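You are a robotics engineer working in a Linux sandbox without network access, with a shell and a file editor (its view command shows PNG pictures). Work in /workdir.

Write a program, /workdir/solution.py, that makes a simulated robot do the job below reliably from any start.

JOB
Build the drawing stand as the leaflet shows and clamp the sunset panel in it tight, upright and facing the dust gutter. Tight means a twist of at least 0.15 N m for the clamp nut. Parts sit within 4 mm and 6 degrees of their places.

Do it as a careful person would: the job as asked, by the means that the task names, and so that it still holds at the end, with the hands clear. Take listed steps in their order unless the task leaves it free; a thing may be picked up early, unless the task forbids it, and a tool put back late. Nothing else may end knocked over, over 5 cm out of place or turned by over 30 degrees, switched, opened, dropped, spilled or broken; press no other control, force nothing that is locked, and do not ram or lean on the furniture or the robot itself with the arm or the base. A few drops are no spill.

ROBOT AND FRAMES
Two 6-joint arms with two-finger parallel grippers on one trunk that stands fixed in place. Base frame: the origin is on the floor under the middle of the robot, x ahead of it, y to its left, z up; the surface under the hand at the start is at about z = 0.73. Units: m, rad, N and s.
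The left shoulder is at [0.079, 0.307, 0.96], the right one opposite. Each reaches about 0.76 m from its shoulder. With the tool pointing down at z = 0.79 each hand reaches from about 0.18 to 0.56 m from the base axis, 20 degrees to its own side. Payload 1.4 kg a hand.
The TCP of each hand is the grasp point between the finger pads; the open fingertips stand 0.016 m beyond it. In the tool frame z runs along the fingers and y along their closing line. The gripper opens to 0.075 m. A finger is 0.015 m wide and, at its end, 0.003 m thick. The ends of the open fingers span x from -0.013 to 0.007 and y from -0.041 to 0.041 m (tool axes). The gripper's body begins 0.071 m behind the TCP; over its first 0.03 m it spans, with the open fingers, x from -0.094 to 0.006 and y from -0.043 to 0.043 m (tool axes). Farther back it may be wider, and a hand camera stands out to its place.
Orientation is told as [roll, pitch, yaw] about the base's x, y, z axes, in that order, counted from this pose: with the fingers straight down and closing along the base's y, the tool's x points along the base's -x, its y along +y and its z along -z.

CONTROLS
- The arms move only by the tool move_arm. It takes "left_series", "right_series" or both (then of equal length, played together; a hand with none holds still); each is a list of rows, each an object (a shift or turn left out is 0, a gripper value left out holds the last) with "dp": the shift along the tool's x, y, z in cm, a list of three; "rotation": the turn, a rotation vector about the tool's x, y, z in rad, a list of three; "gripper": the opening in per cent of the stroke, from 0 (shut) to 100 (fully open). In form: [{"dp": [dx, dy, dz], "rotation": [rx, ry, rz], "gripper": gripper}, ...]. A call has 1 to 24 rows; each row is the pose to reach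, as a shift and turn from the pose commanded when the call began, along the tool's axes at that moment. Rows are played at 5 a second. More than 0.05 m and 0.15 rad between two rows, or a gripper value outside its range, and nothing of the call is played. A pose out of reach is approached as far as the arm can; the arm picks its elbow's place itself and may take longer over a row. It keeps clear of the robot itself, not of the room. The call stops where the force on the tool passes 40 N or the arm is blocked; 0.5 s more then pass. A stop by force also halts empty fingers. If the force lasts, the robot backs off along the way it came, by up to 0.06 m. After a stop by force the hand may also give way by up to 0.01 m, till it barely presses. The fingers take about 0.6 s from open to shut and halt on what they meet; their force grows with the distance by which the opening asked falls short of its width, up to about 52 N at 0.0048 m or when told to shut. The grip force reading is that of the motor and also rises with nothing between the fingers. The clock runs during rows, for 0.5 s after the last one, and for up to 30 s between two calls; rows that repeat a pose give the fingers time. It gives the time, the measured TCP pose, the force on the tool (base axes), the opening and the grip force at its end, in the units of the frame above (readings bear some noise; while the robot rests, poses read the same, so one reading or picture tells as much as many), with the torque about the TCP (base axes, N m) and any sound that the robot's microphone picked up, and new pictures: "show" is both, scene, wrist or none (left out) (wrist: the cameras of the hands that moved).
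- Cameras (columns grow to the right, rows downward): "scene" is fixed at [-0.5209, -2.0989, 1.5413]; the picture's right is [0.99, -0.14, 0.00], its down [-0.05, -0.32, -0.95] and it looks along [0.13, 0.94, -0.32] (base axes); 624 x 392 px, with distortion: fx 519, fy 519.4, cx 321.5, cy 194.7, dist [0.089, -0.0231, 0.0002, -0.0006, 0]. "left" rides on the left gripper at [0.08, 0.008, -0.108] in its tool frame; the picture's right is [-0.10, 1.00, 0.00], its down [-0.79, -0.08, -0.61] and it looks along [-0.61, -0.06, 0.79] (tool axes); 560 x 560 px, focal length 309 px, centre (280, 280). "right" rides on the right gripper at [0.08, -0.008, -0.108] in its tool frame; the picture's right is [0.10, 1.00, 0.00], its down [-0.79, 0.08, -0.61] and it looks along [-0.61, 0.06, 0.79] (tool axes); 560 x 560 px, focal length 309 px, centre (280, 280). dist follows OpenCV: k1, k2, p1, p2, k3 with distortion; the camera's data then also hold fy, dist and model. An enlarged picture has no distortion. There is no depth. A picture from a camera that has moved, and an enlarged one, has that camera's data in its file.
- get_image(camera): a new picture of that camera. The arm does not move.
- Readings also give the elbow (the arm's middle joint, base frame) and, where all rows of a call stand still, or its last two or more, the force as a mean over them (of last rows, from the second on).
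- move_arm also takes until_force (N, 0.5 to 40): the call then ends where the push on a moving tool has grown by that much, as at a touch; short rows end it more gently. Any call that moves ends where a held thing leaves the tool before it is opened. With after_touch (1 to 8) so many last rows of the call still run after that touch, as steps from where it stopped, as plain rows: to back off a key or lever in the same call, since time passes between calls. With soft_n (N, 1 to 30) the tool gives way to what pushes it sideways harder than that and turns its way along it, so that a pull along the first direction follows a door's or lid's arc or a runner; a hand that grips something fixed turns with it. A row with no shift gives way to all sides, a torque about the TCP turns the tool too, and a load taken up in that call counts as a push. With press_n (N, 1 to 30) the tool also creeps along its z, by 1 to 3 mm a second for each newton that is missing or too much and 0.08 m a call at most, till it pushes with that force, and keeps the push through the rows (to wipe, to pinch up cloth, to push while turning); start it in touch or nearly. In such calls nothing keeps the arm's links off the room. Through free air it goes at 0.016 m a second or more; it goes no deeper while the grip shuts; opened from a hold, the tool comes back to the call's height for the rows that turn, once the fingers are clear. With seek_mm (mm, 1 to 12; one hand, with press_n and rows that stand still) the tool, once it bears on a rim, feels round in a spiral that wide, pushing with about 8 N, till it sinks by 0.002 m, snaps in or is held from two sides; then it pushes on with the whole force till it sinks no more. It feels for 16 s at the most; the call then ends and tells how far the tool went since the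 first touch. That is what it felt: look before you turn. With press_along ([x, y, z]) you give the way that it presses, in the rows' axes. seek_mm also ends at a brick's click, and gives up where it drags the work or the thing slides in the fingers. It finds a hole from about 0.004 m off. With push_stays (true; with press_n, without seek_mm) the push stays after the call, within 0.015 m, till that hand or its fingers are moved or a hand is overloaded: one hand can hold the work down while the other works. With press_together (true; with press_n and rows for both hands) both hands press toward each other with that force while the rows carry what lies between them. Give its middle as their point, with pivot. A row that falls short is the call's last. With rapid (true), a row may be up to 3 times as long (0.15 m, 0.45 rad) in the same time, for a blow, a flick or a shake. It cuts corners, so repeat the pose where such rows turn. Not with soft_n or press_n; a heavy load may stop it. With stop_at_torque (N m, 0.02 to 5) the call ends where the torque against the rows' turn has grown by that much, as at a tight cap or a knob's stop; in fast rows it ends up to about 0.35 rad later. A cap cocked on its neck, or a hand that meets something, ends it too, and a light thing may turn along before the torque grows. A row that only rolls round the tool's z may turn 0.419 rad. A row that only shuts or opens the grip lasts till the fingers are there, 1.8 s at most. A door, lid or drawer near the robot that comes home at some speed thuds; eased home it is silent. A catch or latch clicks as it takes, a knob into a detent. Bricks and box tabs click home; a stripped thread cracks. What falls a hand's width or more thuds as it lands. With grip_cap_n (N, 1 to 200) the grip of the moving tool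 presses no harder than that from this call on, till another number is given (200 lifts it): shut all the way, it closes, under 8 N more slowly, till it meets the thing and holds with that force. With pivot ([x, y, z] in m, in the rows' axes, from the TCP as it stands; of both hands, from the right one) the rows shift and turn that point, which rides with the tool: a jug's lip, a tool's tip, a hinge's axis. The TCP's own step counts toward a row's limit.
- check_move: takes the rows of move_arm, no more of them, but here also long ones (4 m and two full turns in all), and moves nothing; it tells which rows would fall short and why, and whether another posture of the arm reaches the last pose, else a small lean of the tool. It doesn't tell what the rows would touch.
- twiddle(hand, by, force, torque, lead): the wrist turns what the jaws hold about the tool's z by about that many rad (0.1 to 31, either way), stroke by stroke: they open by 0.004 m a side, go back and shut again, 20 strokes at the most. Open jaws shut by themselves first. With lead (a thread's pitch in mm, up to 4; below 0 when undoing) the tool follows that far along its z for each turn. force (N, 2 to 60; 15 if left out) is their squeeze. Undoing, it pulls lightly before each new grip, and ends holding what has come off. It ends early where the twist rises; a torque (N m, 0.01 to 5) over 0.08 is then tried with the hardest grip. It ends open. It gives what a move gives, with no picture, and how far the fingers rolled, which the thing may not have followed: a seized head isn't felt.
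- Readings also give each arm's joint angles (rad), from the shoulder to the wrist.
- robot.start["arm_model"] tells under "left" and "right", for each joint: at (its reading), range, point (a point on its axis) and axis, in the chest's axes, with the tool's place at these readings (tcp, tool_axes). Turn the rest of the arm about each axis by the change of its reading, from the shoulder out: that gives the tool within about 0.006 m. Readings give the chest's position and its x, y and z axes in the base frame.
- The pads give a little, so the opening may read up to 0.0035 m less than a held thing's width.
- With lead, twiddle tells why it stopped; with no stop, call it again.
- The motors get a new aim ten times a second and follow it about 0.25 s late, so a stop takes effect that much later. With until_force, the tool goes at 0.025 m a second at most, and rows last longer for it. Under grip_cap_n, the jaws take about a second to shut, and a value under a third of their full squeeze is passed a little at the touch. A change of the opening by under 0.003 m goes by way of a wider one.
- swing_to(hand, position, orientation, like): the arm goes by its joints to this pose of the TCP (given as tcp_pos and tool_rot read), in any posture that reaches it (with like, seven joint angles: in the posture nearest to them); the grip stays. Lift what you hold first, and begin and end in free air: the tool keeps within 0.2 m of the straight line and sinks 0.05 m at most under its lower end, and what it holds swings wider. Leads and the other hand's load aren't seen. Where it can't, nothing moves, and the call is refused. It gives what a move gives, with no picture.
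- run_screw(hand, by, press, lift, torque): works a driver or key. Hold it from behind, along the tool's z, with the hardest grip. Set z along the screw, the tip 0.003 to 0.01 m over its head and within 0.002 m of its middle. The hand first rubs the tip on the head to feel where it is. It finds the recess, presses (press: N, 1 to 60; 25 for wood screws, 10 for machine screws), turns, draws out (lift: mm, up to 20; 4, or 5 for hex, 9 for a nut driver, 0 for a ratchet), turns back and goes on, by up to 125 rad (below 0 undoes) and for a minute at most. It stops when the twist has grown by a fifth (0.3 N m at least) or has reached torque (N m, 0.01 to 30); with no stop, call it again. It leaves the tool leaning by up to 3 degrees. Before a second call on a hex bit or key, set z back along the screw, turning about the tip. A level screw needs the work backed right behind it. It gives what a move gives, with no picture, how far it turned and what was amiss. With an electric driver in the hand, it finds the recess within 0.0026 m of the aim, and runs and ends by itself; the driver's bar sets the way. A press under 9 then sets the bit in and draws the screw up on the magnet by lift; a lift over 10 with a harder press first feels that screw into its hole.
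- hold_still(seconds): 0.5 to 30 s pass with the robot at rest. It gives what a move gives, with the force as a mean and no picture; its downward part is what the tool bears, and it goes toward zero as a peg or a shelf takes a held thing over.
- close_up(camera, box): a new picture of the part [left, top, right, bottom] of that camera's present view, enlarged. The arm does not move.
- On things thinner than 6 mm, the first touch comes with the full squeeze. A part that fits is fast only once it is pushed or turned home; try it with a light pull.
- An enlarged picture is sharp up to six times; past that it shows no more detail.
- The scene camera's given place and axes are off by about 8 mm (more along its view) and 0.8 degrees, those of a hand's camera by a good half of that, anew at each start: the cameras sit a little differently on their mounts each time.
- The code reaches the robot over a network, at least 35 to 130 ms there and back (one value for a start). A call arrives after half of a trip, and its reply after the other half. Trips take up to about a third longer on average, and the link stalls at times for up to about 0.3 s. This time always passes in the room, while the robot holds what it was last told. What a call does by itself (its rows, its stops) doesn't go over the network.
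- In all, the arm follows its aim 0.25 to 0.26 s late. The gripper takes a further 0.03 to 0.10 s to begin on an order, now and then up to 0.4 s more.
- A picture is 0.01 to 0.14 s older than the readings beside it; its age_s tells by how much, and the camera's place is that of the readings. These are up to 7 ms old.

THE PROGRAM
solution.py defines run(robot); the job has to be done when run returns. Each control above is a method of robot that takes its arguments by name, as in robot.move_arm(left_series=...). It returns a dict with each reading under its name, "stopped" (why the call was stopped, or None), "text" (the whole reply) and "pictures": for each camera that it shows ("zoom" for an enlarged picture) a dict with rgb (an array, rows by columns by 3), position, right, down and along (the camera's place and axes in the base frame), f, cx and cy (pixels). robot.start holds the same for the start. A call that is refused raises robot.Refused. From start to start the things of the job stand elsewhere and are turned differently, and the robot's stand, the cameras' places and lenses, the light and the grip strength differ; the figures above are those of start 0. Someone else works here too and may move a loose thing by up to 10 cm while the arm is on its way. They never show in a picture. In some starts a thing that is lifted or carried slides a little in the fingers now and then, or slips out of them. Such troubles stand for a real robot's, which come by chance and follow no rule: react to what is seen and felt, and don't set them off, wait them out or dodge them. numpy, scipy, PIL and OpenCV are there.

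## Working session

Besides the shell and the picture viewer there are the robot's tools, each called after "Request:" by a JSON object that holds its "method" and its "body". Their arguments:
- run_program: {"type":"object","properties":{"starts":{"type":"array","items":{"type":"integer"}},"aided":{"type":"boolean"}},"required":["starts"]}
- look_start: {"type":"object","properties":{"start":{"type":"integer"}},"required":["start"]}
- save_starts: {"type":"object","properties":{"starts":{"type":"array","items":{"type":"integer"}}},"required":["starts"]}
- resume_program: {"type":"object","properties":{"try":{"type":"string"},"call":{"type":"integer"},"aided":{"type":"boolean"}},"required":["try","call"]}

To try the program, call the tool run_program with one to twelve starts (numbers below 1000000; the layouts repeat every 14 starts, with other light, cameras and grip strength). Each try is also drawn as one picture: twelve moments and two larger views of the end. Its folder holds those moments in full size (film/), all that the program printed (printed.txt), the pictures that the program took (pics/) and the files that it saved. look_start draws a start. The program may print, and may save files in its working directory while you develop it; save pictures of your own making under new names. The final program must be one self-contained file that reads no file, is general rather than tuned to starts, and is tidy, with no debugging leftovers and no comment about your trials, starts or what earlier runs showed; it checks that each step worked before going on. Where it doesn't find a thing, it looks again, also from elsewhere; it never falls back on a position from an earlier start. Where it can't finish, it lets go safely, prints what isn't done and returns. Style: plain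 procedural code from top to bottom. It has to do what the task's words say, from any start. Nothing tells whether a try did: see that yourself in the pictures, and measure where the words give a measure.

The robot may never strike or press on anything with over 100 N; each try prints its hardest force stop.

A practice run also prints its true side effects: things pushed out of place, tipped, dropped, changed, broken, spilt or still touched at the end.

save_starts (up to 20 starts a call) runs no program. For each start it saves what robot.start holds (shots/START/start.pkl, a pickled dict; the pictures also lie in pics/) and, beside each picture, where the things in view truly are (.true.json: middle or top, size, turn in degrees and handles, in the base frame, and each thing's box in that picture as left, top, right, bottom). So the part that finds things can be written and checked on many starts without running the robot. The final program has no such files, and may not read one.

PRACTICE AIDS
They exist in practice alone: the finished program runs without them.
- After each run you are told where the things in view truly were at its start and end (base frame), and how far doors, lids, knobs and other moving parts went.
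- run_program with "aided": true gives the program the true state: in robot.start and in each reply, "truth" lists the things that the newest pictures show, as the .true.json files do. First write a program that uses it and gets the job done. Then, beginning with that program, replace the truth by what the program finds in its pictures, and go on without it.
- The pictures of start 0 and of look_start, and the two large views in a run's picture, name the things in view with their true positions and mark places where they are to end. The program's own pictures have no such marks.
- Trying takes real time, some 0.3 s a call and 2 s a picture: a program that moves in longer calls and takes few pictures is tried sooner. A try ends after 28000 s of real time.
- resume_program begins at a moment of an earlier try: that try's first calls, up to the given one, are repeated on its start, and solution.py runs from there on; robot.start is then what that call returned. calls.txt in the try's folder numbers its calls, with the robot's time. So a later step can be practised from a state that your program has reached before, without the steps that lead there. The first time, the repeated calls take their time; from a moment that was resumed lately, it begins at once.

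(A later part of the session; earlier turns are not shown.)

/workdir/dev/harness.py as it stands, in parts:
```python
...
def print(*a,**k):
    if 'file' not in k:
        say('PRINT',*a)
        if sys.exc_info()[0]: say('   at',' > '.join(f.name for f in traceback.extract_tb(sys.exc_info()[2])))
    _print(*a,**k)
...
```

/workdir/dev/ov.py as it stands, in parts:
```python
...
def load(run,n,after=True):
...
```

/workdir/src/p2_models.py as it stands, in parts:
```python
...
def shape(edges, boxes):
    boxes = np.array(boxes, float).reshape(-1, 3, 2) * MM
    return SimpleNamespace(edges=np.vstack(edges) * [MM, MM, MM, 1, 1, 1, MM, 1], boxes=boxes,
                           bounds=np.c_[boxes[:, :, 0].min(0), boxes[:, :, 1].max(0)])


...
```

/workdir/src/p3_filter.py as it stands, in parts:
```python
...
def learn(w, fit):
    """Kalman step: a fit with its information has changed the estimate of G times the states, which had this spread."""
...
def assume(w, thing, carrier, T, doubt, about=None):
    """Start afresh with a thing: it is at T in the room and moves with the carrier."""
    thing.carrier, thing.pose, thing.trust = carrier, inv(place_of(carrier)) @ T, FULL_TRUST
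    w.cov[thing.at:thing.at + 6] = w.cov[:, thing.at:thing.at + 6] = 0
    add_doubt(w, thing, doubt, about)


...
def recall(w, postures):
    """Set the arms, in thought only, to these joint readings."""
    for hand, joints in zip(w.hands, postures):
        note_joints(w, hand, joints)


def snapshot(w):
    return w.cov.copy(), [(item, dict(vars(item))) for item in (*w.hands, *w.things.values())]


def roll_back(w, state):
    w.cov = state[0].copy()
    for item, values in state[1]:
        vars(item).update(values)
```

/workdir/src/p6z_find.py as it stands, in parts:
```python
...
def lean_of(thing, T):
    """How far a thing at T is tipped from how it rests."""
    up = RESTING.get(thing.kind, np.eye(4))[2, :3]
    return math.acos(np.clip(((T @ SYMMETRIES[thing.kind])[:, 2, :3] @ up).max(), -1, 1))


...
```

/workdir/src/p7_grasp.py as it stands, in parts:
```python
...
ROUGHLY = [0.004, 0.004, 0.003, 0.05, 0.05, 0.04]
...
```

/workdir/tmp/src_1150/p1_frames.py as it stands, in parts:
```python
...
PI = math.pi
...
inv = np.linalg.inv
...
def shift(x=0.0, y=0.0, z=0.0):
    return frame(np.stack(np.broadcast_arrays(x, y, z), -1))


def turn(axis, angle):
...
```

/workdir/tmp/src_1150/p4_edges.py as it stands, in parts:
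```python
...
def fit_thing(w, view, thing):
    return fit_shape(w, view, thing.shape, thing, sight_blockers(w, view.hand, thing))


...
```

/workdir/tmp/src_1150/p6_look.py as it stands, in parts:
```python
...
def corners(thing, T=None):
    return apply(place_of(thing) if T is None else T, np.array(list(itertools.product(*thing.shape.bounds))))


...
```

```bash
cd /workdir/dev; cat > t_alike.py <<'EOF'
# t_alike.py RUN first last name next_view : score lookalikes over a survey's views
from ov import *
import os
run=sys.argv[1];d=glob.glob('/workdir/runs/%s*'%run)[0];name=sys.argv[4]
al=sorted(int(os.path.basename(f)[:-4]) for f in glob.glob(d+'/ov/*'))
ns=[n for n in al if int(sys.argv[2])<=n<=int(sys.argv[3])]
w=load(run,[n for n in al if n>ns[-1]][0],False)[0];t=w.things[name];t.fell=True
views=[]
for n in ns:
    w2,v=load(run,n,False);v.hand=w.hands[v.hand.name=='right'];views.append(v)
for h in w.hands: h.width=.075
c=shift(z=min(t.shape.bounds[2].mean(),.011));T0=t.pose;before=snapshot(w)
for fl in (0,1):
  for k in range(4):
    roll_back(w,before);T=T0@c@turn(Y,PI*fl)@turn(X,k*PI/2)@inv(c);T=shift(z=corners(t,T0)[:,2].min()-corners(t,T)[:,2].min())@T
    assume(w,t,None,T,ROUGHLY);out=[]
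    for v in views:
        recall(w,v.postures);f=fit_thing(w,v,t)
        if f and f.count>=25:
            out.append((f.merit,f.count))
            if f.share>.55 and f.support>.25 and f.surprise<30: learn(w,f)
    o=np.array(out)
    print(fl,k,'lean %.1f'%lean_of(t,T),'old %.2f'%((o[:,0]-.42)*np.minimum(o[:,1]/80,1)).sum(),*['p%.2f:%5.0f'%(p,((o[:,0]-p)*o[:,1]).sum()) for p in(.15,.25,.35)],' '.join('%d/%d'%(100*a,b) for a,b in out))
EOF
export OMP_NUM_THREADS=1
(for a in "051_start1 44 67 ledge" "051_start1 86 109 ledge" "049_start50 163 188 ledge"; do echo $a; python t_alike.py $a; done) > ../tmp/o1 2>&1 &
(for a in "049_start50 249 274 ledge" "049_start50 1 26 ledge" "051_start1 1 26 ledge" "049_start45 1 26 ledge" "049_start47 1 26 ledge"; do echo $a; python t_alike.py $a; done) > ../tmp/o2 2>&1; wait; cat ../tmp/o1 ../tmp/o2; cd ..; grep -E "EST|FIND (gutter|rail|clamp|nut)" runs/048_*/dev.txt runs/050_*/dev.txt | grep -v ":26 " | cut -c1-230
```

```text
051_start1 44 67 ledge
0 0 lean 1.6 old 1.80 p0.15:  495 p0.25:  399 p0.35:  303 83/138 75/62 85/147 71/143 51/203 49/201 70/68
0 1 lean 3.1 old 0.03 p0.15:  213 p0.25:  137 p0.35:   60 41/147 41/65 64/147 36/146 36/113 33/147
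0 2 lean 1.6 old 1.34 p0.15:  493 p0.25:  390 p0.35:  287 59/203 63/86 62/203 67/199 65/146 62/146 50/47
0 3 lean 0.0 old -0.01 p0.15:  265 p0.25:  164 p0.35:   62 41/203 39/77 66/171 40/167 31/167 25/203 54/28
1 0 lean 1.6 old 1.58 p0.15:  514 p0.25:  415 p0.35:  316 70/203 64/85 70/203 62/199 67/147 66/112 57/45
1 1 lean 3.1 old -0.07 p0.15:  200 p0.25:  123 p0.35:   46 41/147 43/65 60/147 35/147 33/116 31/146
1 2 lean 1.6 old 1.56 p0.15:  477 p0.25:  379 p0.35:  282 75/147 73/62 78/147 69/143 52/203 51/203 58/72
1 3 lean 0.0 old -0.18 p0.15:  272 p0.25:  161 p0.35:   51 44/203 36/93 50/202 30/177 35/203 35/173 43/54
051_start1 86 109 ledge
0 0 lean 3.1 old 3.07 p0.15:  591 p0.25:  503 p0.35:  415 87/147 89/58 88/62 88/82 86/134 76/147 74/138 74/111
0 1 lean 1.6 old -0.38 p0.15:  160 p0.25:   81 p0.35:    3 33/123 52/52 33/63 42/72 43/101 42/105 27/127 23/140
0 2 lean 0.0 old 0.69 p0.15:  472 p0.25:  342 p0.35:  211 58/203 52/104 43/111 48/130 57/190 51/203 49/194 45/167
0 3 lean 1.6 old 0.13 p0.15:  270 p0.25:  174 p0.35:   79 37/169 71/95 38/62 36/100 40/151 52/153 33/124 38/99
1 0 lean 0.0 old 1.40 p0.15:  554 p0.25:  429 p0.35:  304 63/203 61/95 61/87 61/118 65/190 56/203 55/191 51/167
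1 1 lean 1.6 old -0.18 p0.15:  182 p0.25:  100 p0.35:   19 33/137 59/55 39/48 37/85 52/99 47/97 25/145 25/149
1 2 lean 3.1 old 2.17 p0.15:  501 p0.25:  409 p0.35:  317 72/147 74/72 72/65 73/78 71/134 68/147 65/138 64/135
1 3 lean 1.6 old -0.27 p0.15:  230 p0.25:  138 p0.35:   45 46/161 44/101 38/59 41/89 46/144 46/166 21/96 23/110
049_start50 163 188 ledge
0 0 lean 3.1 old 1.87 p0.15:  440 p0.25:  365 p0.35:  291 75/134 68/67 74/147 72/147 73/147 78/102
0 1 lean 1.6 old 0.06 p0.15:  274 p0.25:  175 p0.35:   77 43/190 49/69 40/191 41/203 47/199 36/135
0 2 lean 0.0 old 1.57 p0.15:  556 p0.25:  448 p0.35:  339 68/190 59/100 66/203 69/203 62/203 64/155 92/30
0 3 lean 1.6 old -0.23 p0.15:  183 p0.25:  106 p0.35:   29 45/134 29/96 40/145 37/147 39/143 36/106
1 0 lean 0.0 old 0.90 p0.15:  451 p0.25:  342 p0.35:  233 56/190 51/97 59/203 57/203 55/203 55/158 57/39
1 1 lean 1.6 old -0.30 p0.15:  211 p0.25:  110 p0.35:    9 43/190 50/64 35/203 38/203 27/201 26/147
1 2 lean 3.1 old 2.81 p0.15:  567 p0.25:  489 p0.35:  410 90/134 85/66 87/147 86/147 84/147 88/114 90/30
1 3 lean 1.6 old -0.13 p0.15:  192 p0.25:  113 p0.35:   33 45/134 32/90 34/145 40/147 34/145 36/107 88/25
049_start50 249 274 ledge
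0 0 lean 0.0 old 1.11 p0.15:  291 p0.25:  233 p0.35:  175 65/123 53/112 75/131 64/74 64/143
0 1 lean 1.6 old 0.18 p0.15:  119 p0.25:   80 p0.35:   41 50/83 50/50 53/89 43/64 34/102
0 2 lean 3.1 old 1.43 p0.15:  238 p0.25:  196 p0.35:  155 81/83 69/67 77/89 68/62 66/111
0 3 lean 1.6 old 0.06 p0.15:  147 p0.25:   94 p0.35:   41 46/120 42/62 44/130 47/73 35/144
1 0 lean 3.1 old 1.98 p0.15:  288 p0.25:  247 p0.35:  206 92/84 84/67 88/89 75/62 81/111
1 1 lean 1.6 old 0.28 p0.15:  162 p0.25:  112 p0.35:   62 50/83 52/151 61/89 43/64 29/111
1 2 lean 0.0 old 0.60 p0.15:  236 p0.25:  176 p0.35:  116 60/123 44/116 55/135 53/86 55/143
1 3 lean 1.6 old 0.12 p0.15:  150 p0.25:   99 p0.35:   47 44/121 60/71 53/129 31/63 32/131
049_start50 1 26 ledge
0 0 lean 0.0 old 2.05 p0.15:  542 p0.25:  462 p0.35:  382 87/88 91/190 79/203 79/116 78/203
0 1 lean 1.6 old 0.06 p0.15:  210 p0.25:  139 p0.35:   68 35/87 50/190 47/201 43/88 39/143
0 2 lean 3.1 old 1.34 p0.15:  322 p0.25:  263 p0.35:  205 70/68 74/134 73/147 65/90 65/147
0 3 lean 1.6 old 0.32 p0.15:  225 p0.25:  156 p0.35:   88 47/68 57/134 50/145 45/135 41/200
1 0 lean 3.1 old 1.97 p0.15:  398 p0.25:  339 p0.35:  281 85/68 90/134 87/147 75/90 75/147
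1 1 lean 1.6 old 0.28 p0.15:  228 p0.25:  157 p0.35:   86 42/90 48/190 46/203 56/81 43/143
1 2 lean 0.0 old 0.62 p0.15:  319 p0.25:  239 p0.35:  158 56/87 57/190 60/203 49/121 49/203
1 3 lean 1.6 old 0.48 p0.15:  239 p0.25:  173 p0.35:  107 47/68 59/134 52/147 57/113 42/199
051_start1 1 26 ledge
0 0 lean 0.0 old 2.75 p0.15:  627 p0.25:  527 p0.35:  427 89/122 82/71 87/42 87/178 73/175 66/167 67/167 84/78
0 1 lean 1.6 old 0.60 p0.15:  303 p0.25:  220 p0.35:  136 52/121 75/32 54/154 54/152 44/154 50/152 42/67
0 2 lean 3.1 old 1.39 p0.15:  344 p0.25:  272 p0.35:  199 75/92 55/46 53/31 68/124 61/138 58/119 53/111 66/65
0 3 lean 1.6 old 1.19 p0.15:  275 p0.25:  216 p0.35:  158 73/72 71/31 67/110 59/108 55/108 58/108 50/51
1 0 lean 3.1 old 2.37 p0.15:  447 p0.25:  376 p0.35:  305 86/74 80/49 84/25 84/147 74/138 71/112 70/111 80/53
1 1 lean 1.6 old 1.33 p0.15:  367 p0.25:  292 p0.35:  217 60/123 69/33 70/134 63/134 62/134 62/134 56/61
1 2 lean 0.0 old 0.62 p0.15:  385 p0.25:  277 p0.35:  168 59/149 45/76 53/29 56/203 49/167 46/203 39/167 54/93
1 3 lean 1.6 old 1.48 p0.15:  282 p0.25:  228 p0.35:  174 73/72 70/31 69/104 69/94 64/98 65/96 53/46
049_start45 1 26 ledge
0 0 lean 0.0 old 3.00 p0.15:  796 p0.25:  670 p0.35:  545 83/120 90/93 88/190 75/184 70/203 68/128 69/203 87/135
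0 1 lean 1.6 old 1.13 p0.15:  371 p0.25:  281 p0.35:  191 50/114 57/57 54/150 58/152 44/154 72/71 71/115 47/90
0 2 lean 3.1 old 1.73 p0.15:  440 p0.25:  350 p0.35:  260 73/102 69/58 72/134 60/131 57/147 51/104 61/147 69/78
0 3 lean 1.6 old 0.51 p0.15:  259 p0.25:  180 p0.35:  102 43/79 77/25 54/45 59/105 42/125 42/118 43/132 45/87 53/69
1 0 lean 3.1 old 2.52 p0.15:  515 p0.25:  429 p0.35:  342 83/95 87/58 88/134 74/131 69/147 52/114 67/119 82/69
1 1 lean 1.6 old 1.76 p0.15:  406 p0.25:  325 p0.35:  245 54/127 57/45 69/131 74/132 62/134 71/76 68/78 62/80
1 2 lean 0.0 old 0.53 p0.15:  391 p0.25:  274 p0.35:  157 60/144 51/72 52/190 52/187 42/168 43/120 30/163 55/127
1 3 lean 1.6 old 1.90 p0.15:  373 p0.25:  304 p0.35:  234 59/75 72/45 69/94 73/99 61/100 74/125 71/96 61/60
049_start47 1 26 ledge
0 0 lean 0.1 old 2.51 p0.15:  719 p0.25:  615 p0.35:  511 86/190 85/192 80/140 80/203 81/142 87/177
0 1 lean 1.6 old -0.07 p0.15:  250 p0.25:  164 p0.35:   79 45/186 63/189 37/137 54/145 24/89 19/108
0 2 lean 3.1 old 1.46 p0.15:  377 p0.25:  304 p0.35:  230 68/134 69/137 62/96 63/147 67/95 67/123
0 3 lean 1.5 old 0.66 p0.15:  297 p0.25:  215 p0.35:  132 57/118 64/129 67/93 41/180 38/124 45/154 47/26
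1 0 lean 3.1 old 2.26 p0.15:  480 p0.25:  406 p0.35:  332 83/134 83/141 74/97 76/147 75/96 84/123
1 1 lean 1.6 old 0.28 p0.15:  292 p0.25:  205 p0.35:  118 47/179 64/189 42/144 52/137 36/82 37/114 38/25
1 2 lean 0.1 old 0.48 p0.15:  365 p0.25:  261 p0.35:  156 52/190 51/192 50/142 48/203 49/137 47/179
1 3 lean 1.5 old 1.19 p0.15:  395 p0.25:  311 p0.35:  226 59/142 62/130 61/97 62/189 63/130 61/156
runs/048_start1/dev.txt:63 FIND gutter least 0.83 1.41 (array([321.5, 284.7, 728.1]), 114)
runs/048_start1/dev.txt:63 EST ledge [454.4 284.9 750.3] lean 0.00 x [ 0.3 -0.9 -0. ] z [0. 0. 1.] trust 0.5 TRUE {'centre': [0.456, 0.285, 0.751], 'yaw': -70.0, 'tilt': 0, 'foot_top_z': [0.739, 0.763]}
runs/048_start1/dev.txt:102 FIND nut least 0.30 1.60 (array([439.9, 132. , 737.3]), 169)
runs/048_start1/dev.txt:102 EST nut [440.1 131.7 744.2] lean 0.06 x [-1.   0.2  0. ] z [ 0.  -0.1  1. ] trust 0.5 TRUE {'centre': [0.441, 0.132, 0.746], 'yaw': 17.0, 'tilt': 0, 'foot_top_z': [0.739, 0.753]}
runs/048_start1/dev.txt:139 EST post 1 [ 472.7 -227.1  746.8] lean 0.01 x [ 1. -0.  0.] z [ 0.  1. -0.] trust 0.5 TRUE {'centre': [0.475, -0.225, 0.748], 'yaw': 180.0, 'tilt': 90, 'foot_top_z': [0.739, 0.757]}
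runs/048_start3/dev.txt:65 FIND gutter least 0.30 1.70 (array([320.9, 177.5, 729.9]), -1)
runs/048_start3/dev.txt:65 EST gutter [321.  177.8 739.6] lean 0.03 x [ 1. -0. -0.] z [0. 0. 1.] trust 0.5 TRUE {'centre': [0.321, 0.177, 0.74], 'yaw': 179.0, 'tilt': 0, 'foot_top_z': [0.73, 0.75]}
runs/048_start3/dev.txt:103 FIND clamp least 0.30 1.27 (array([414.5, 319.3, 758.7]), -23)
runs/048_start3/dev.txt:103 EST clamp [416.3 319.4 747.9] lean 2.98 x [ 0.9 -0.4  0.1] z [ 0.2  0.  -1. ] trust 0.5 TRUE {'centre': [0.417, 0.318, 0.747], 'yaw': -24.0, 'tilt': 170, 'foot_top_z': [0.73, 0.763]}
runs/048_start3/dev.txt:145 EST clamp [397.  307.  757.7] lean 1.58 x [-0.  0. -1.] z [ 0.5 -0.9 -0. ] trust 0.5 TRUE {'centre': [0.398, 0.306, 0.755], 'yaw': 118.0, 'tilt': 90, 'foot_top_z': [0.73, 0.78]}
runs/048_start3/dev.txt:187 EST clamp [359.2 314.1 742.9] lean 0.00 x [ 0.9 -0.5 -0. ] z [ 0. -0.  1.] trust 0.5 TRUE {'centre': [0.361, 0.313, 0.741], 'yaw': -30.0, 'tilt': 0, 'foot_top_z': [0.73, 0.752]}
runs/048_start3/dev.txt:225 EST ledge [249.8 362.7 743.7] lean 0.01 x [-0.5 -0.9  0. ] z [ 0. -0.  1.] trust 0.5 TRUE {'centre': [0.251, 0.36, 0.742], 'yaw': -121.0, 'tilt': 0, 'foot_top_z': [0.73, 0.754]}
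runs/048_start4/dev.txt:63 EST rail [ 629.1 -392.2  759.3] lean 0.08 x [-0.8  0.6  0.1] z [ 0.  -0.1  1. ] trust 0.5 TRUE {'centre': [0.631, -0.392, 0.759], 'yaw': -37.0, 'tilt': 5, 'foot_top_z': [0.73, 0.788]}
runs/048_start4/dev.txt:101 FIND nut least 0.30 0.44 (array([ 334.7, -346.7,  744.1]), 86)
runs/048_start4/dev.txt:101 FIND nut least 0.54 None (array([ 334.7, -346.7,  744.1]), 86)
runs/048_start4/dev.txt:101 EST nut [ 333.5 -353.5  742.8] lean 1.74 x [ 0.   0.2 -1. ] z [-0.2 -1.  -0.2] trust 0.5 TRUE {'centre': [0.337, -0.351, 0.743], 'yaw': -14.0, 'tilt': 90, 'foot_top_z': [0.725, 0.761]}
runs/048_start4/dev.txt:142 FIND nut least 0.30 1.24 (array([ 354.4, -362.3,  730.4]), 171)
runs/048_start4/dev.txt:142 EST nut [ 354.4 -361.8  737.3] lean 0.08 x [-1.   0.1 -0. ] z [0.  0.1 1. ] trust 0.5 TRUE {'centre': [0.355, -0.36, 0.737], 'yaw': 123.0, 'tilt': 0, 'foot_top_z': [0.73, 0.744]}
runs/048_start4/dev.txt:179 FIND nut least 0.89 0.94 (array([ 354.4, -361.1,  730.8]), -89)
runs/048_start4/dev.txt:179 EST gutter [473.9 274.1 741. ] lean 0.04 x [ 0. -1.  0.] z [0. 0. 1.] trust 0.5 TRUE {'centre': [0.473, 0.275, 0.749], 'yaw': -88.0, 'tilt': 0, 'foot_top_z': [0.739, 0.759]}
runs/048_start7/dev.txt:63 FIND clamp least 0.30 1.95 (array([324.4, 170.9, 753.2]), 103)
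runs/048_start7/dev.txt:63 EST clamp [324.4 170.9 742.2] lean 3.14 x [-0.2  1.  -0. ] z [-0. -0. -1.] trust 0.5 TRUE {'centre': [0.326, 0.17, 0.741], 'yaw': 103.0, 'tilt': 180, 'foot_top_z': [0.73, 0.752]}
runs/048_start7/dev.txt:98 EST clamp [324.4 159.8 744. ] lean 3.02 x [-0.1  1.   0. ] z [ 0.1  0.  -1. ] trust 0.5 TRUE {'centre': [0.33, 0.161, 0.741], 'yaw': 97.0, 'tilt': 180, 'foot_top_z': [0.73, 0.752]}
runs/048_start7/dev.txt:143 EST clamp [ 248.3 -275.   758.1] lean 1.56 x [-0. -0. -1.] z [-0.6 -0.8  0. ] trust 0.5 TRUE {'centre': [0.251, -0.271, 0.755], 'yaw': 54.0, 'tilt': 90, 'foot_top_z': [0.73, 0.78]}
runs/048_start7/dev.txt:182 EST post 2 [ 469.7 -226.4  749.5] lean 0.02 x [-1.  0. -0.] z [ 0.  1. -0.] trust 0.5 TRUE {'centre': [0.473, -0.225, 0.748], 'yaw': -180.0, 'tilt': 90, 'foot_top_z': [0.739, 0.757]}
runs/048_start7/dev.txt:221 FIND rail least 0.30 1.24 (array([ 362.6, -357.4,  754.3]), 91)
runs/048_start7/dev.txt:221 EST rail [ 386.  -357.   752.8] lean 1.63 x [-0.   1.  -0.1] z [ 1.   0.  -0.1] trust 0.5 TRUE {'centre': [0.389, -0.354, 0.752], 'yaw': 91.0, 'tilt': 91, 'foot_top_z': [0.729, 0.774]}
runs/048_start7/dev.txt:263 FIND rail least 0.30 1.26 (array([ 352.6, -352.4,  742.7]), 0)
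runs/048_start7/dev.txt:263 FIND clamp least 0.89 None (array([ 253.9, -265.5,  758.2]), -158)
runs/048_start7/dev.txt:263 FIND clamp least 0.89 None (array([ 253.9, -265.5,  758.2]), -158)
runs/048_start7/dev.txt:263 EST rail [ 352.6 -375.9  743.2] lean 1.55 x [ 1. -0. -0.] z [-0. -1.  0.] trust 0.5 TRUE {'centre': [0.356, -0.349, 0.741], 'yaw': 179.0, 'tilt': 90, 'foot_top_z': [0.73, 0.752]}
runs/048_start7/dev.txt:299 FIND rail least 0.30 1.11 (array([ 353.8, -351.1,  743.1]), 179)
runs/048_start7/dev.txt:299 EST rail [ 353.4 -374.6  743.5] lean 1.56 x [-1.  0.  0.] z [-0. -1.  0.] trust 0.5 TRUE {'centre': [0.357, -0.346, 0.741], 'yaw': 179.0, 'tilt': 90, 'foot_top_z': [0.73, 0.752]}
runs/050_start1/dev.txt:67 FIND rail least 0.30 1.14 (array([ 282. , -354.2,  743.3]), -151)
runs/050_start1/dev.txt:67 EST rail [ 270.5 -333.7  741.8] lean 1.63 x [-0.9 -0.5  0. ] z [-0.5  0.9 -0.1] trust 0.5 TRUE {'centre': [0.272, -0.331, 0.741], 'yaw': 29.0, 'tilt': 90, 'foot_top_z': [0.73, 0.752]}
runs/050_start1/dev.txt:111 EST rail [ 286.  -450.1  754.8] lean 0.01 x [ 1. -0. -0.] z [0. 0. 1.] trust 0.5 TRUE {'centre': [0.288, -0.448, 0.753], 'yaw': 179.0, 'tilt': 0, 'foot_top_z': [0.73, 0.777]}
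runs/050_start2/dev.txt:128 EST panel [309.8 -97.1 940.6] lean 0.02 x [ 0. -1. -0.] z [ 0. -0.  1.] trust 0.5 TRUE {'centre': [0.309, -0.096, 0.939], 'yaw': -90.0, 'tilt': 1, 'foot_top_z': [0.856, 1.021]}
runs/050_start2/dev.txt:133 EST panel [308.1 -95.9 940.1] lean 0.01 x [-0. -1. -0.] z [ 0. -0.  1.] trust 0.5 TRUE {'centre': [0.308, -0.096, 0.938], 'yaw': -90.0, 'tilt': 1, 'foot_top_z': [0.855, 1.021]}
runs/050_start2/dev.txt:138 EST panel [308.1 -89.6 917.3] lean 0.30 x [-0.  -1.  -0.3] z [ 0.  -0.3  1. ] trust 0.5 TRUE {'centre': [0.309, -0.09, 0.915], 'yaw': -90.0, 'tilt': 17, 'foot_top_z': [0.811, 1.02]}
runs/050_start2/dev.txt:143 EST panel [298.3 -89.6 865.3] lean 0.28 x [-0.  -1.  -0.3] z [-0.  -0.3  1. ] trust 0.5 TRUE {'centre': [0.299, -0.089, 0.863], 'yaw': -91.0, 'tilt': 16, 'foot_top_z': [0.76, 0.967]}
runs/050_start2/dev.txt:153 EST panel [298.1 -94.9 872.9] lean 0.11 x [-0.  -1.  -0.1] z [ 0.  -0.1  1. ] trust 0.5 TRUE {'centre': [0.299, -0.095, 0.871], 'yaw': -91.0, 'tilt': 7, 'foot_top_z': [0.779, 0.962]}
runs/050_start2/dev.txt:162 EST panel [302.6 -99.7 874.2] lean 0.12 x [-0.  -1.  -0.1] z [ 0.  -0.1  1. ] trust 0.5 TRUE {'centre': [0.302, -0.095, 0.87], 'yaw': -91.0, 'tilt': 6, 'foot_top_z': [0.78, 0.961]}
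runs/050_start5/dev.txt:148 EST panel [ 300.6 -106.1  944.2] lean 0.01 x [-0.1 -1.  -0. ] z [ 0. -0.  1.] trust 0.5 TRUE {'centre': [0.304, -0.104, 0.94], 'yaw': -95.0, 'tilt': 1, 'foot_top_z': [0.858, 1.023]}
runs/050_start5/dev.txt:153 EST panel [ 301.5 -105.5  942.4] lean 0.01 x [-0.1 -1.  -0. ] z [-0. -0.  1.] trust 0.5 TRUE {'centre': [0.303, -0.104, 0.941], 'yaw': -95.0, 'tilt': 1, 'foot_top_z': [0.858, 1.023]}
runs/050_start5/dev.txt:158 EST panel [ 302.9 -102.9  933.5] lean 0.11 x [-0.1 -1.   0.1] z [0.  0.1 1. ] trust 0.5 TRUE {'centre': [0.303, -0.102, 0.933], 'yaw': -95.0, 'tilt': 6, 'foot_top_z': [0.842, 1.024]}
runs/050_start5/dev.txt:163 EST panel [ 301.9 -103.6  899.6] lean 0.52 x [-0.1 -0.9  0.5] z [0.  0.5 0.9] trust 0.5 TRUE {'centre': [0.302, -0.103, 0.899], 'yaw': -95.0, 'tilt': 30, 'foot_top_z': [0.783, 1.015]}
runs/050_start5/dev.txt:195 EST panel [330.8 -97.6 850.9] lean 0.01 x [-0. -1.  0.] z [0. 0. 1.] trust 0.5 TRUE {'centre': [0.332, -0.096, 0.85], 'yaw': -92.0, 'tilt': 0, 'foot_top_z': [0.768, 0.931]}
runs/050_start5/dev.txt:197 EST panel [330.9 -97.1 850.6] lean 0.00 x [-0. -1.  0.] z [0. 0. 1.] trust 0.5 TRUE {'centre': [0.332, -0.096, 0.85], 'yaw': -92.0, 'tilt': 0, 'foot_top_z': [0.768, 0.931]}
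```

```bash
cd /workdir/dev; sed -i "s/for p in(.15,.25,.35)\],' '.join('%d\/%d'%(100\*a,b) for a,b in out))/for p in(.2,.28,.35)])/" t_alike.py; export OMP_NUM_THREADS=1
(for a in "051_start1 1 26 gutter" "049_start45 1 26 gutter" "049_start47 1 26 gutter" "049_start50 1 26 gutter" "048_start7 197 221 rail" "050_start1 44 67 rail" "049_start47 1 26 rail"; do echo $a; python t_alike.py $a | head -4; done) > ../tmp/o1 2>&1 &
(for a in "049_start50 1 26 nut" "049_start45 1 26 nut" "049_start47 1 26 nut" "048_start4 78 101 nut"; do echo $a; python t_alike.py $a | head -4; done; for a in "048_start7 40 63 clamp" "048_start3 120 145 clamp" "049_start47 1 26 clamp"; do echo $a; python t_alike.py $a; done;python t_alike.py 049_start47 1 26 "post 1" | head -2;python t_alike.py 051_start1 126 150 "post 1" | head -2) > ../tmp/o2 2>&1; wait; cat ../tmp/o1 ../tmp/o2 | grep -v -E "Traceback|File|print|Broken|Exception"
```

```text
051_start1 1 26 gutter
0 0 lean 0.0 old 1.47 p0.20:  374 p0.28:  307 p0.35:  249
0 1 lean 1.6 old 0.50 p0.20:  200 p0.28:  143 p0.35:   92
0 2 lean 3.1 old 1.38 p0.20:  316 p0.28:  258 p0.35:  208
0 3 lean 1.6 old 0.48 p0.20:  201 p0.28:  142 p0.35:   91
049_start45 1 26 gutter
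0 0 lean 0.0 old 1.12 p0.20:  282 p0.28:  228 p0.35:  180
0 1 lean 1.6 old 0.32 p0.20:  155 p0.28:  108 p0.35:   66
0 2 lean 3.1 old 0.61 p0.20:  195 p0.28:  148 p0.35:  106
0 3 lean 1.6 old 0.29 p0.20:  152 p0.28:  105 p0.35:   63
049_start47 1 26 gutter
0 0 lean 0.0 old 3.10 p0.20:  595 p0.28:  507 p0.35:  430
0 1 lean 1.5 old 0.90 p0.20:  278 p0.28:  209 p0.35:  149
0 2 lean 3.1 old 3.12 p0.20:  499 p0.28:  426 p0.35:  362
0 3 lean 1.6 old 1.05 p0.20:  282 p0.28:  215 p0.35:  157
049_start50 1 26 gutter
0 0 lean 0.0 old 2.29 p0.20:  360 p0.28:  307 p0.35:  261
0 1 lean 1.5 old 1.27 p0.20:  244 p0.28:  195 p0.35:  152
0 2 lean 3.1 old 2.35 p0.20:  336 p0.28:  288 p0.35:  246
0 3 lean 1.6 old 1.21 p0.20:  241 p0.28:  191 p0.35:  147
048_start7 197 221 rail
0 0 lean 1.6 old 1.03 p0.20:  329 p0.28:  268 p0.35:  215
0 1 lean 3.0 old -0.20 p0.20:  120 p0.28:   66 p0.35:   19
0 2 lean 1.5 old 0.73 p0.20:  287 p0.28:  225 p0.35:  171
0 3 lean 0.1 old 0.45 p0.20:  236 p0.28:  176 p0.35:  123
050_start1 44 67 rail
0 0 lean 1.6 old 1.20 p0.20:  292 p0.28:  247 p0.35:  207
0 1 lean 3.1 old 0.01 p0.20:  122 p0.28:   80 p0.35:   43
0 2 lean 1.5 old 0.99 p0.20:  255 p0.28:  212 p0.35:  175
0 3 lean 0.1 old 0.72 p0.20:  224 p0.28:  180 p0.35:  141
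049_start47 1 26 rail
0 0 lean 0.0 old 2.28 p0.20:  464 p0.28:  403 p0.35:  349
0 1 lean 1.6 old 1.08 p0.20:  283 p0.28:  226 p0.35:  177
0 2 lean 3.1 old 1.06 p0.20:  273 p0.28:  218 p0.35:  169
0 3 lean 1.6 old 0.99 p0.20:  277 p0.28:  220 p0.35:  170
049_start50 1 26 nut
0 0 lean 0.0 old 1.01 p0.20:  151 p0.28:  125 p0.35:  103
0 1 lean 1.6 old -0.29 p0.20:   45 p0.28:   20 p0.35:   -2
0 2 lean 3.1 old 0.88 p0.20:  139 p0.28:  114 p0.35:   92
0 3 lean 1.6 old -0.33 p0.20:   30 p0.28:    9 p0.35:   -8
049_start45 1 26 nut
0 0 lean 0.1 old 1.09 p0.20:  160 p0.28:  133 p0.35:  110
0 1 lean 1.6 old -0.27 p0.20:   45 p0.28:   21 p0.35:   -1
0 2 lean 3.1 old 0.50 p0.20:  114 p0.28:   87 p0.35:   63
0 3 lean 1.5 old -0.37 p0.20:   42 p0.28:   16 p0.35:   -7
049_start47 1 26 nut
0 0 lean 0.1 old 0.66 p0.20:  104 p0.28:   86 p0.35:   69
0 1 lean 1.6 old -0.12 p0.20:   33 p0.28:   17 p0.35:    4
0 2 lean 3.1 old 0.51 p0.20:   90 p0.28:   72 p0.35:   57
0 3 lean 1.5 old -0.07 p0.20:   37 p0.28:   22 p0.35:    8
048_start4 78 101 nut
0 0 lean 1.7 old 0.38 p0.20:   77 p0.28:   60 p0.35:   45
0 1 lean 1.6 old -0.14 p0.20:   39 p0.28:   21 p0.35:    5
0 2 lean 1.4 old 0.28 p0.20:   68 p0.28:   51 p0.35:   37
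0 3 lean 1.6 old -0.18 p0.20:   28 p0.28:   13 p0.35:   -1
048_start7 40 63 clamp
0 0 lean 3.1 old 2.08 p0.20:  271 p0.28:  238 p0.35:  208
0 1 lean 1.6 old -0.64 p0.20:   55 p0.28:   13 p0.35:  -23
0 2 lean 0.0 old 0.65 p0.20:  180 p0.28:  139 p0.35:  102
0 3 lean 1.6 old -0.65 p0.20:   44 p0.28:    7 p0.35:  -25
1 0 lean 0.0 old 0.72 p0.20:  182 p0.28:  142 p0.35:  106
1 1 lean 1.6 old -0.75 p0.20:   44 p0.28:    2 p0.35:  -34
1 2 lean 3.1 old 2.04 p0.20:  261 p0.28:  228 p0.35:  199
1 3 lean 1.6 old -0.61 p0.20:   49 p0.28:   12 p0.35:  -20
048_start3 120 145 clamp
0 0 lean 1.6 old 2.14 p0.20:  304 p0.28:  266 p0.35:  232
0 1 lean 1.6 old -0.82 p0.20:   28 p0.28:  -13 p0.35:  -49
0 2 lean 1.6 old 0.93 p0.20:  173 p0.28:  139 p0.35:  110
0 3 lean 1.6 old -0.35 p0.20:   60 p0.28:   27 p0.35:   -3
1 0 lean 1.6 old 0.59 p0.20:  145 p0.28:  111 p0.35:   81
1 1 lean 1.6 old -0.78 p0.20:   29 p0.28:  -12 p0.35:  -49
1 2 lean 1.6 old 1.62 p0.20:  249 p0.28:  213 p0.35:  182
1 3 lean 1.6 old -0.36 p0.20:   53 p0.28:   22 p0.35:   -5
049_start47 1 26 clamp
0 0 lean 0.0 old 3.24 p0.20:  517 p0.28:  451 p0.35:  393
0 1 lean 1.6 old -1.14 p0.20:   63 p0.28:    1 p0.35:  -54
0 2 lean 3.1 old 2.14 p0.20:  328 p0.28:  275 p0.35:  229
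0 3 lean 1.6 old -0.96 p0.20:   63 p0.28:   12 p0.35:  -33
1 0 lean 3.1 old 2.03 p0.20:  314 p0.28:  262 p0.35:  218
1 1 lean 1.6 old -1.43 p0.20:   47 p0.28:  -19 p0.35:  -77
1 2 lean 0.0 old 2.43 p0.20:  436 p0.28:  370 p0.35:  311
1 3 lean 1.6 old -0.63 p0.20:   81 p0.28:   33 p0.35:   -8
0 0 lean 0.0 old 2.11 p0.20:  391 p0.28:  333 p0.35:  282
0 1 lean 1.6 old -1.49 p0.20:  -44 p0.28: -101 p0.35: -151
0 0 lean 1.6 old 0.99 p0.20:  272 p0.28:  225 p0.35:  184
0 1 lean 1.6 old -1.51 p0.20:  -78 p0.28: -117 p0.35: -151
```

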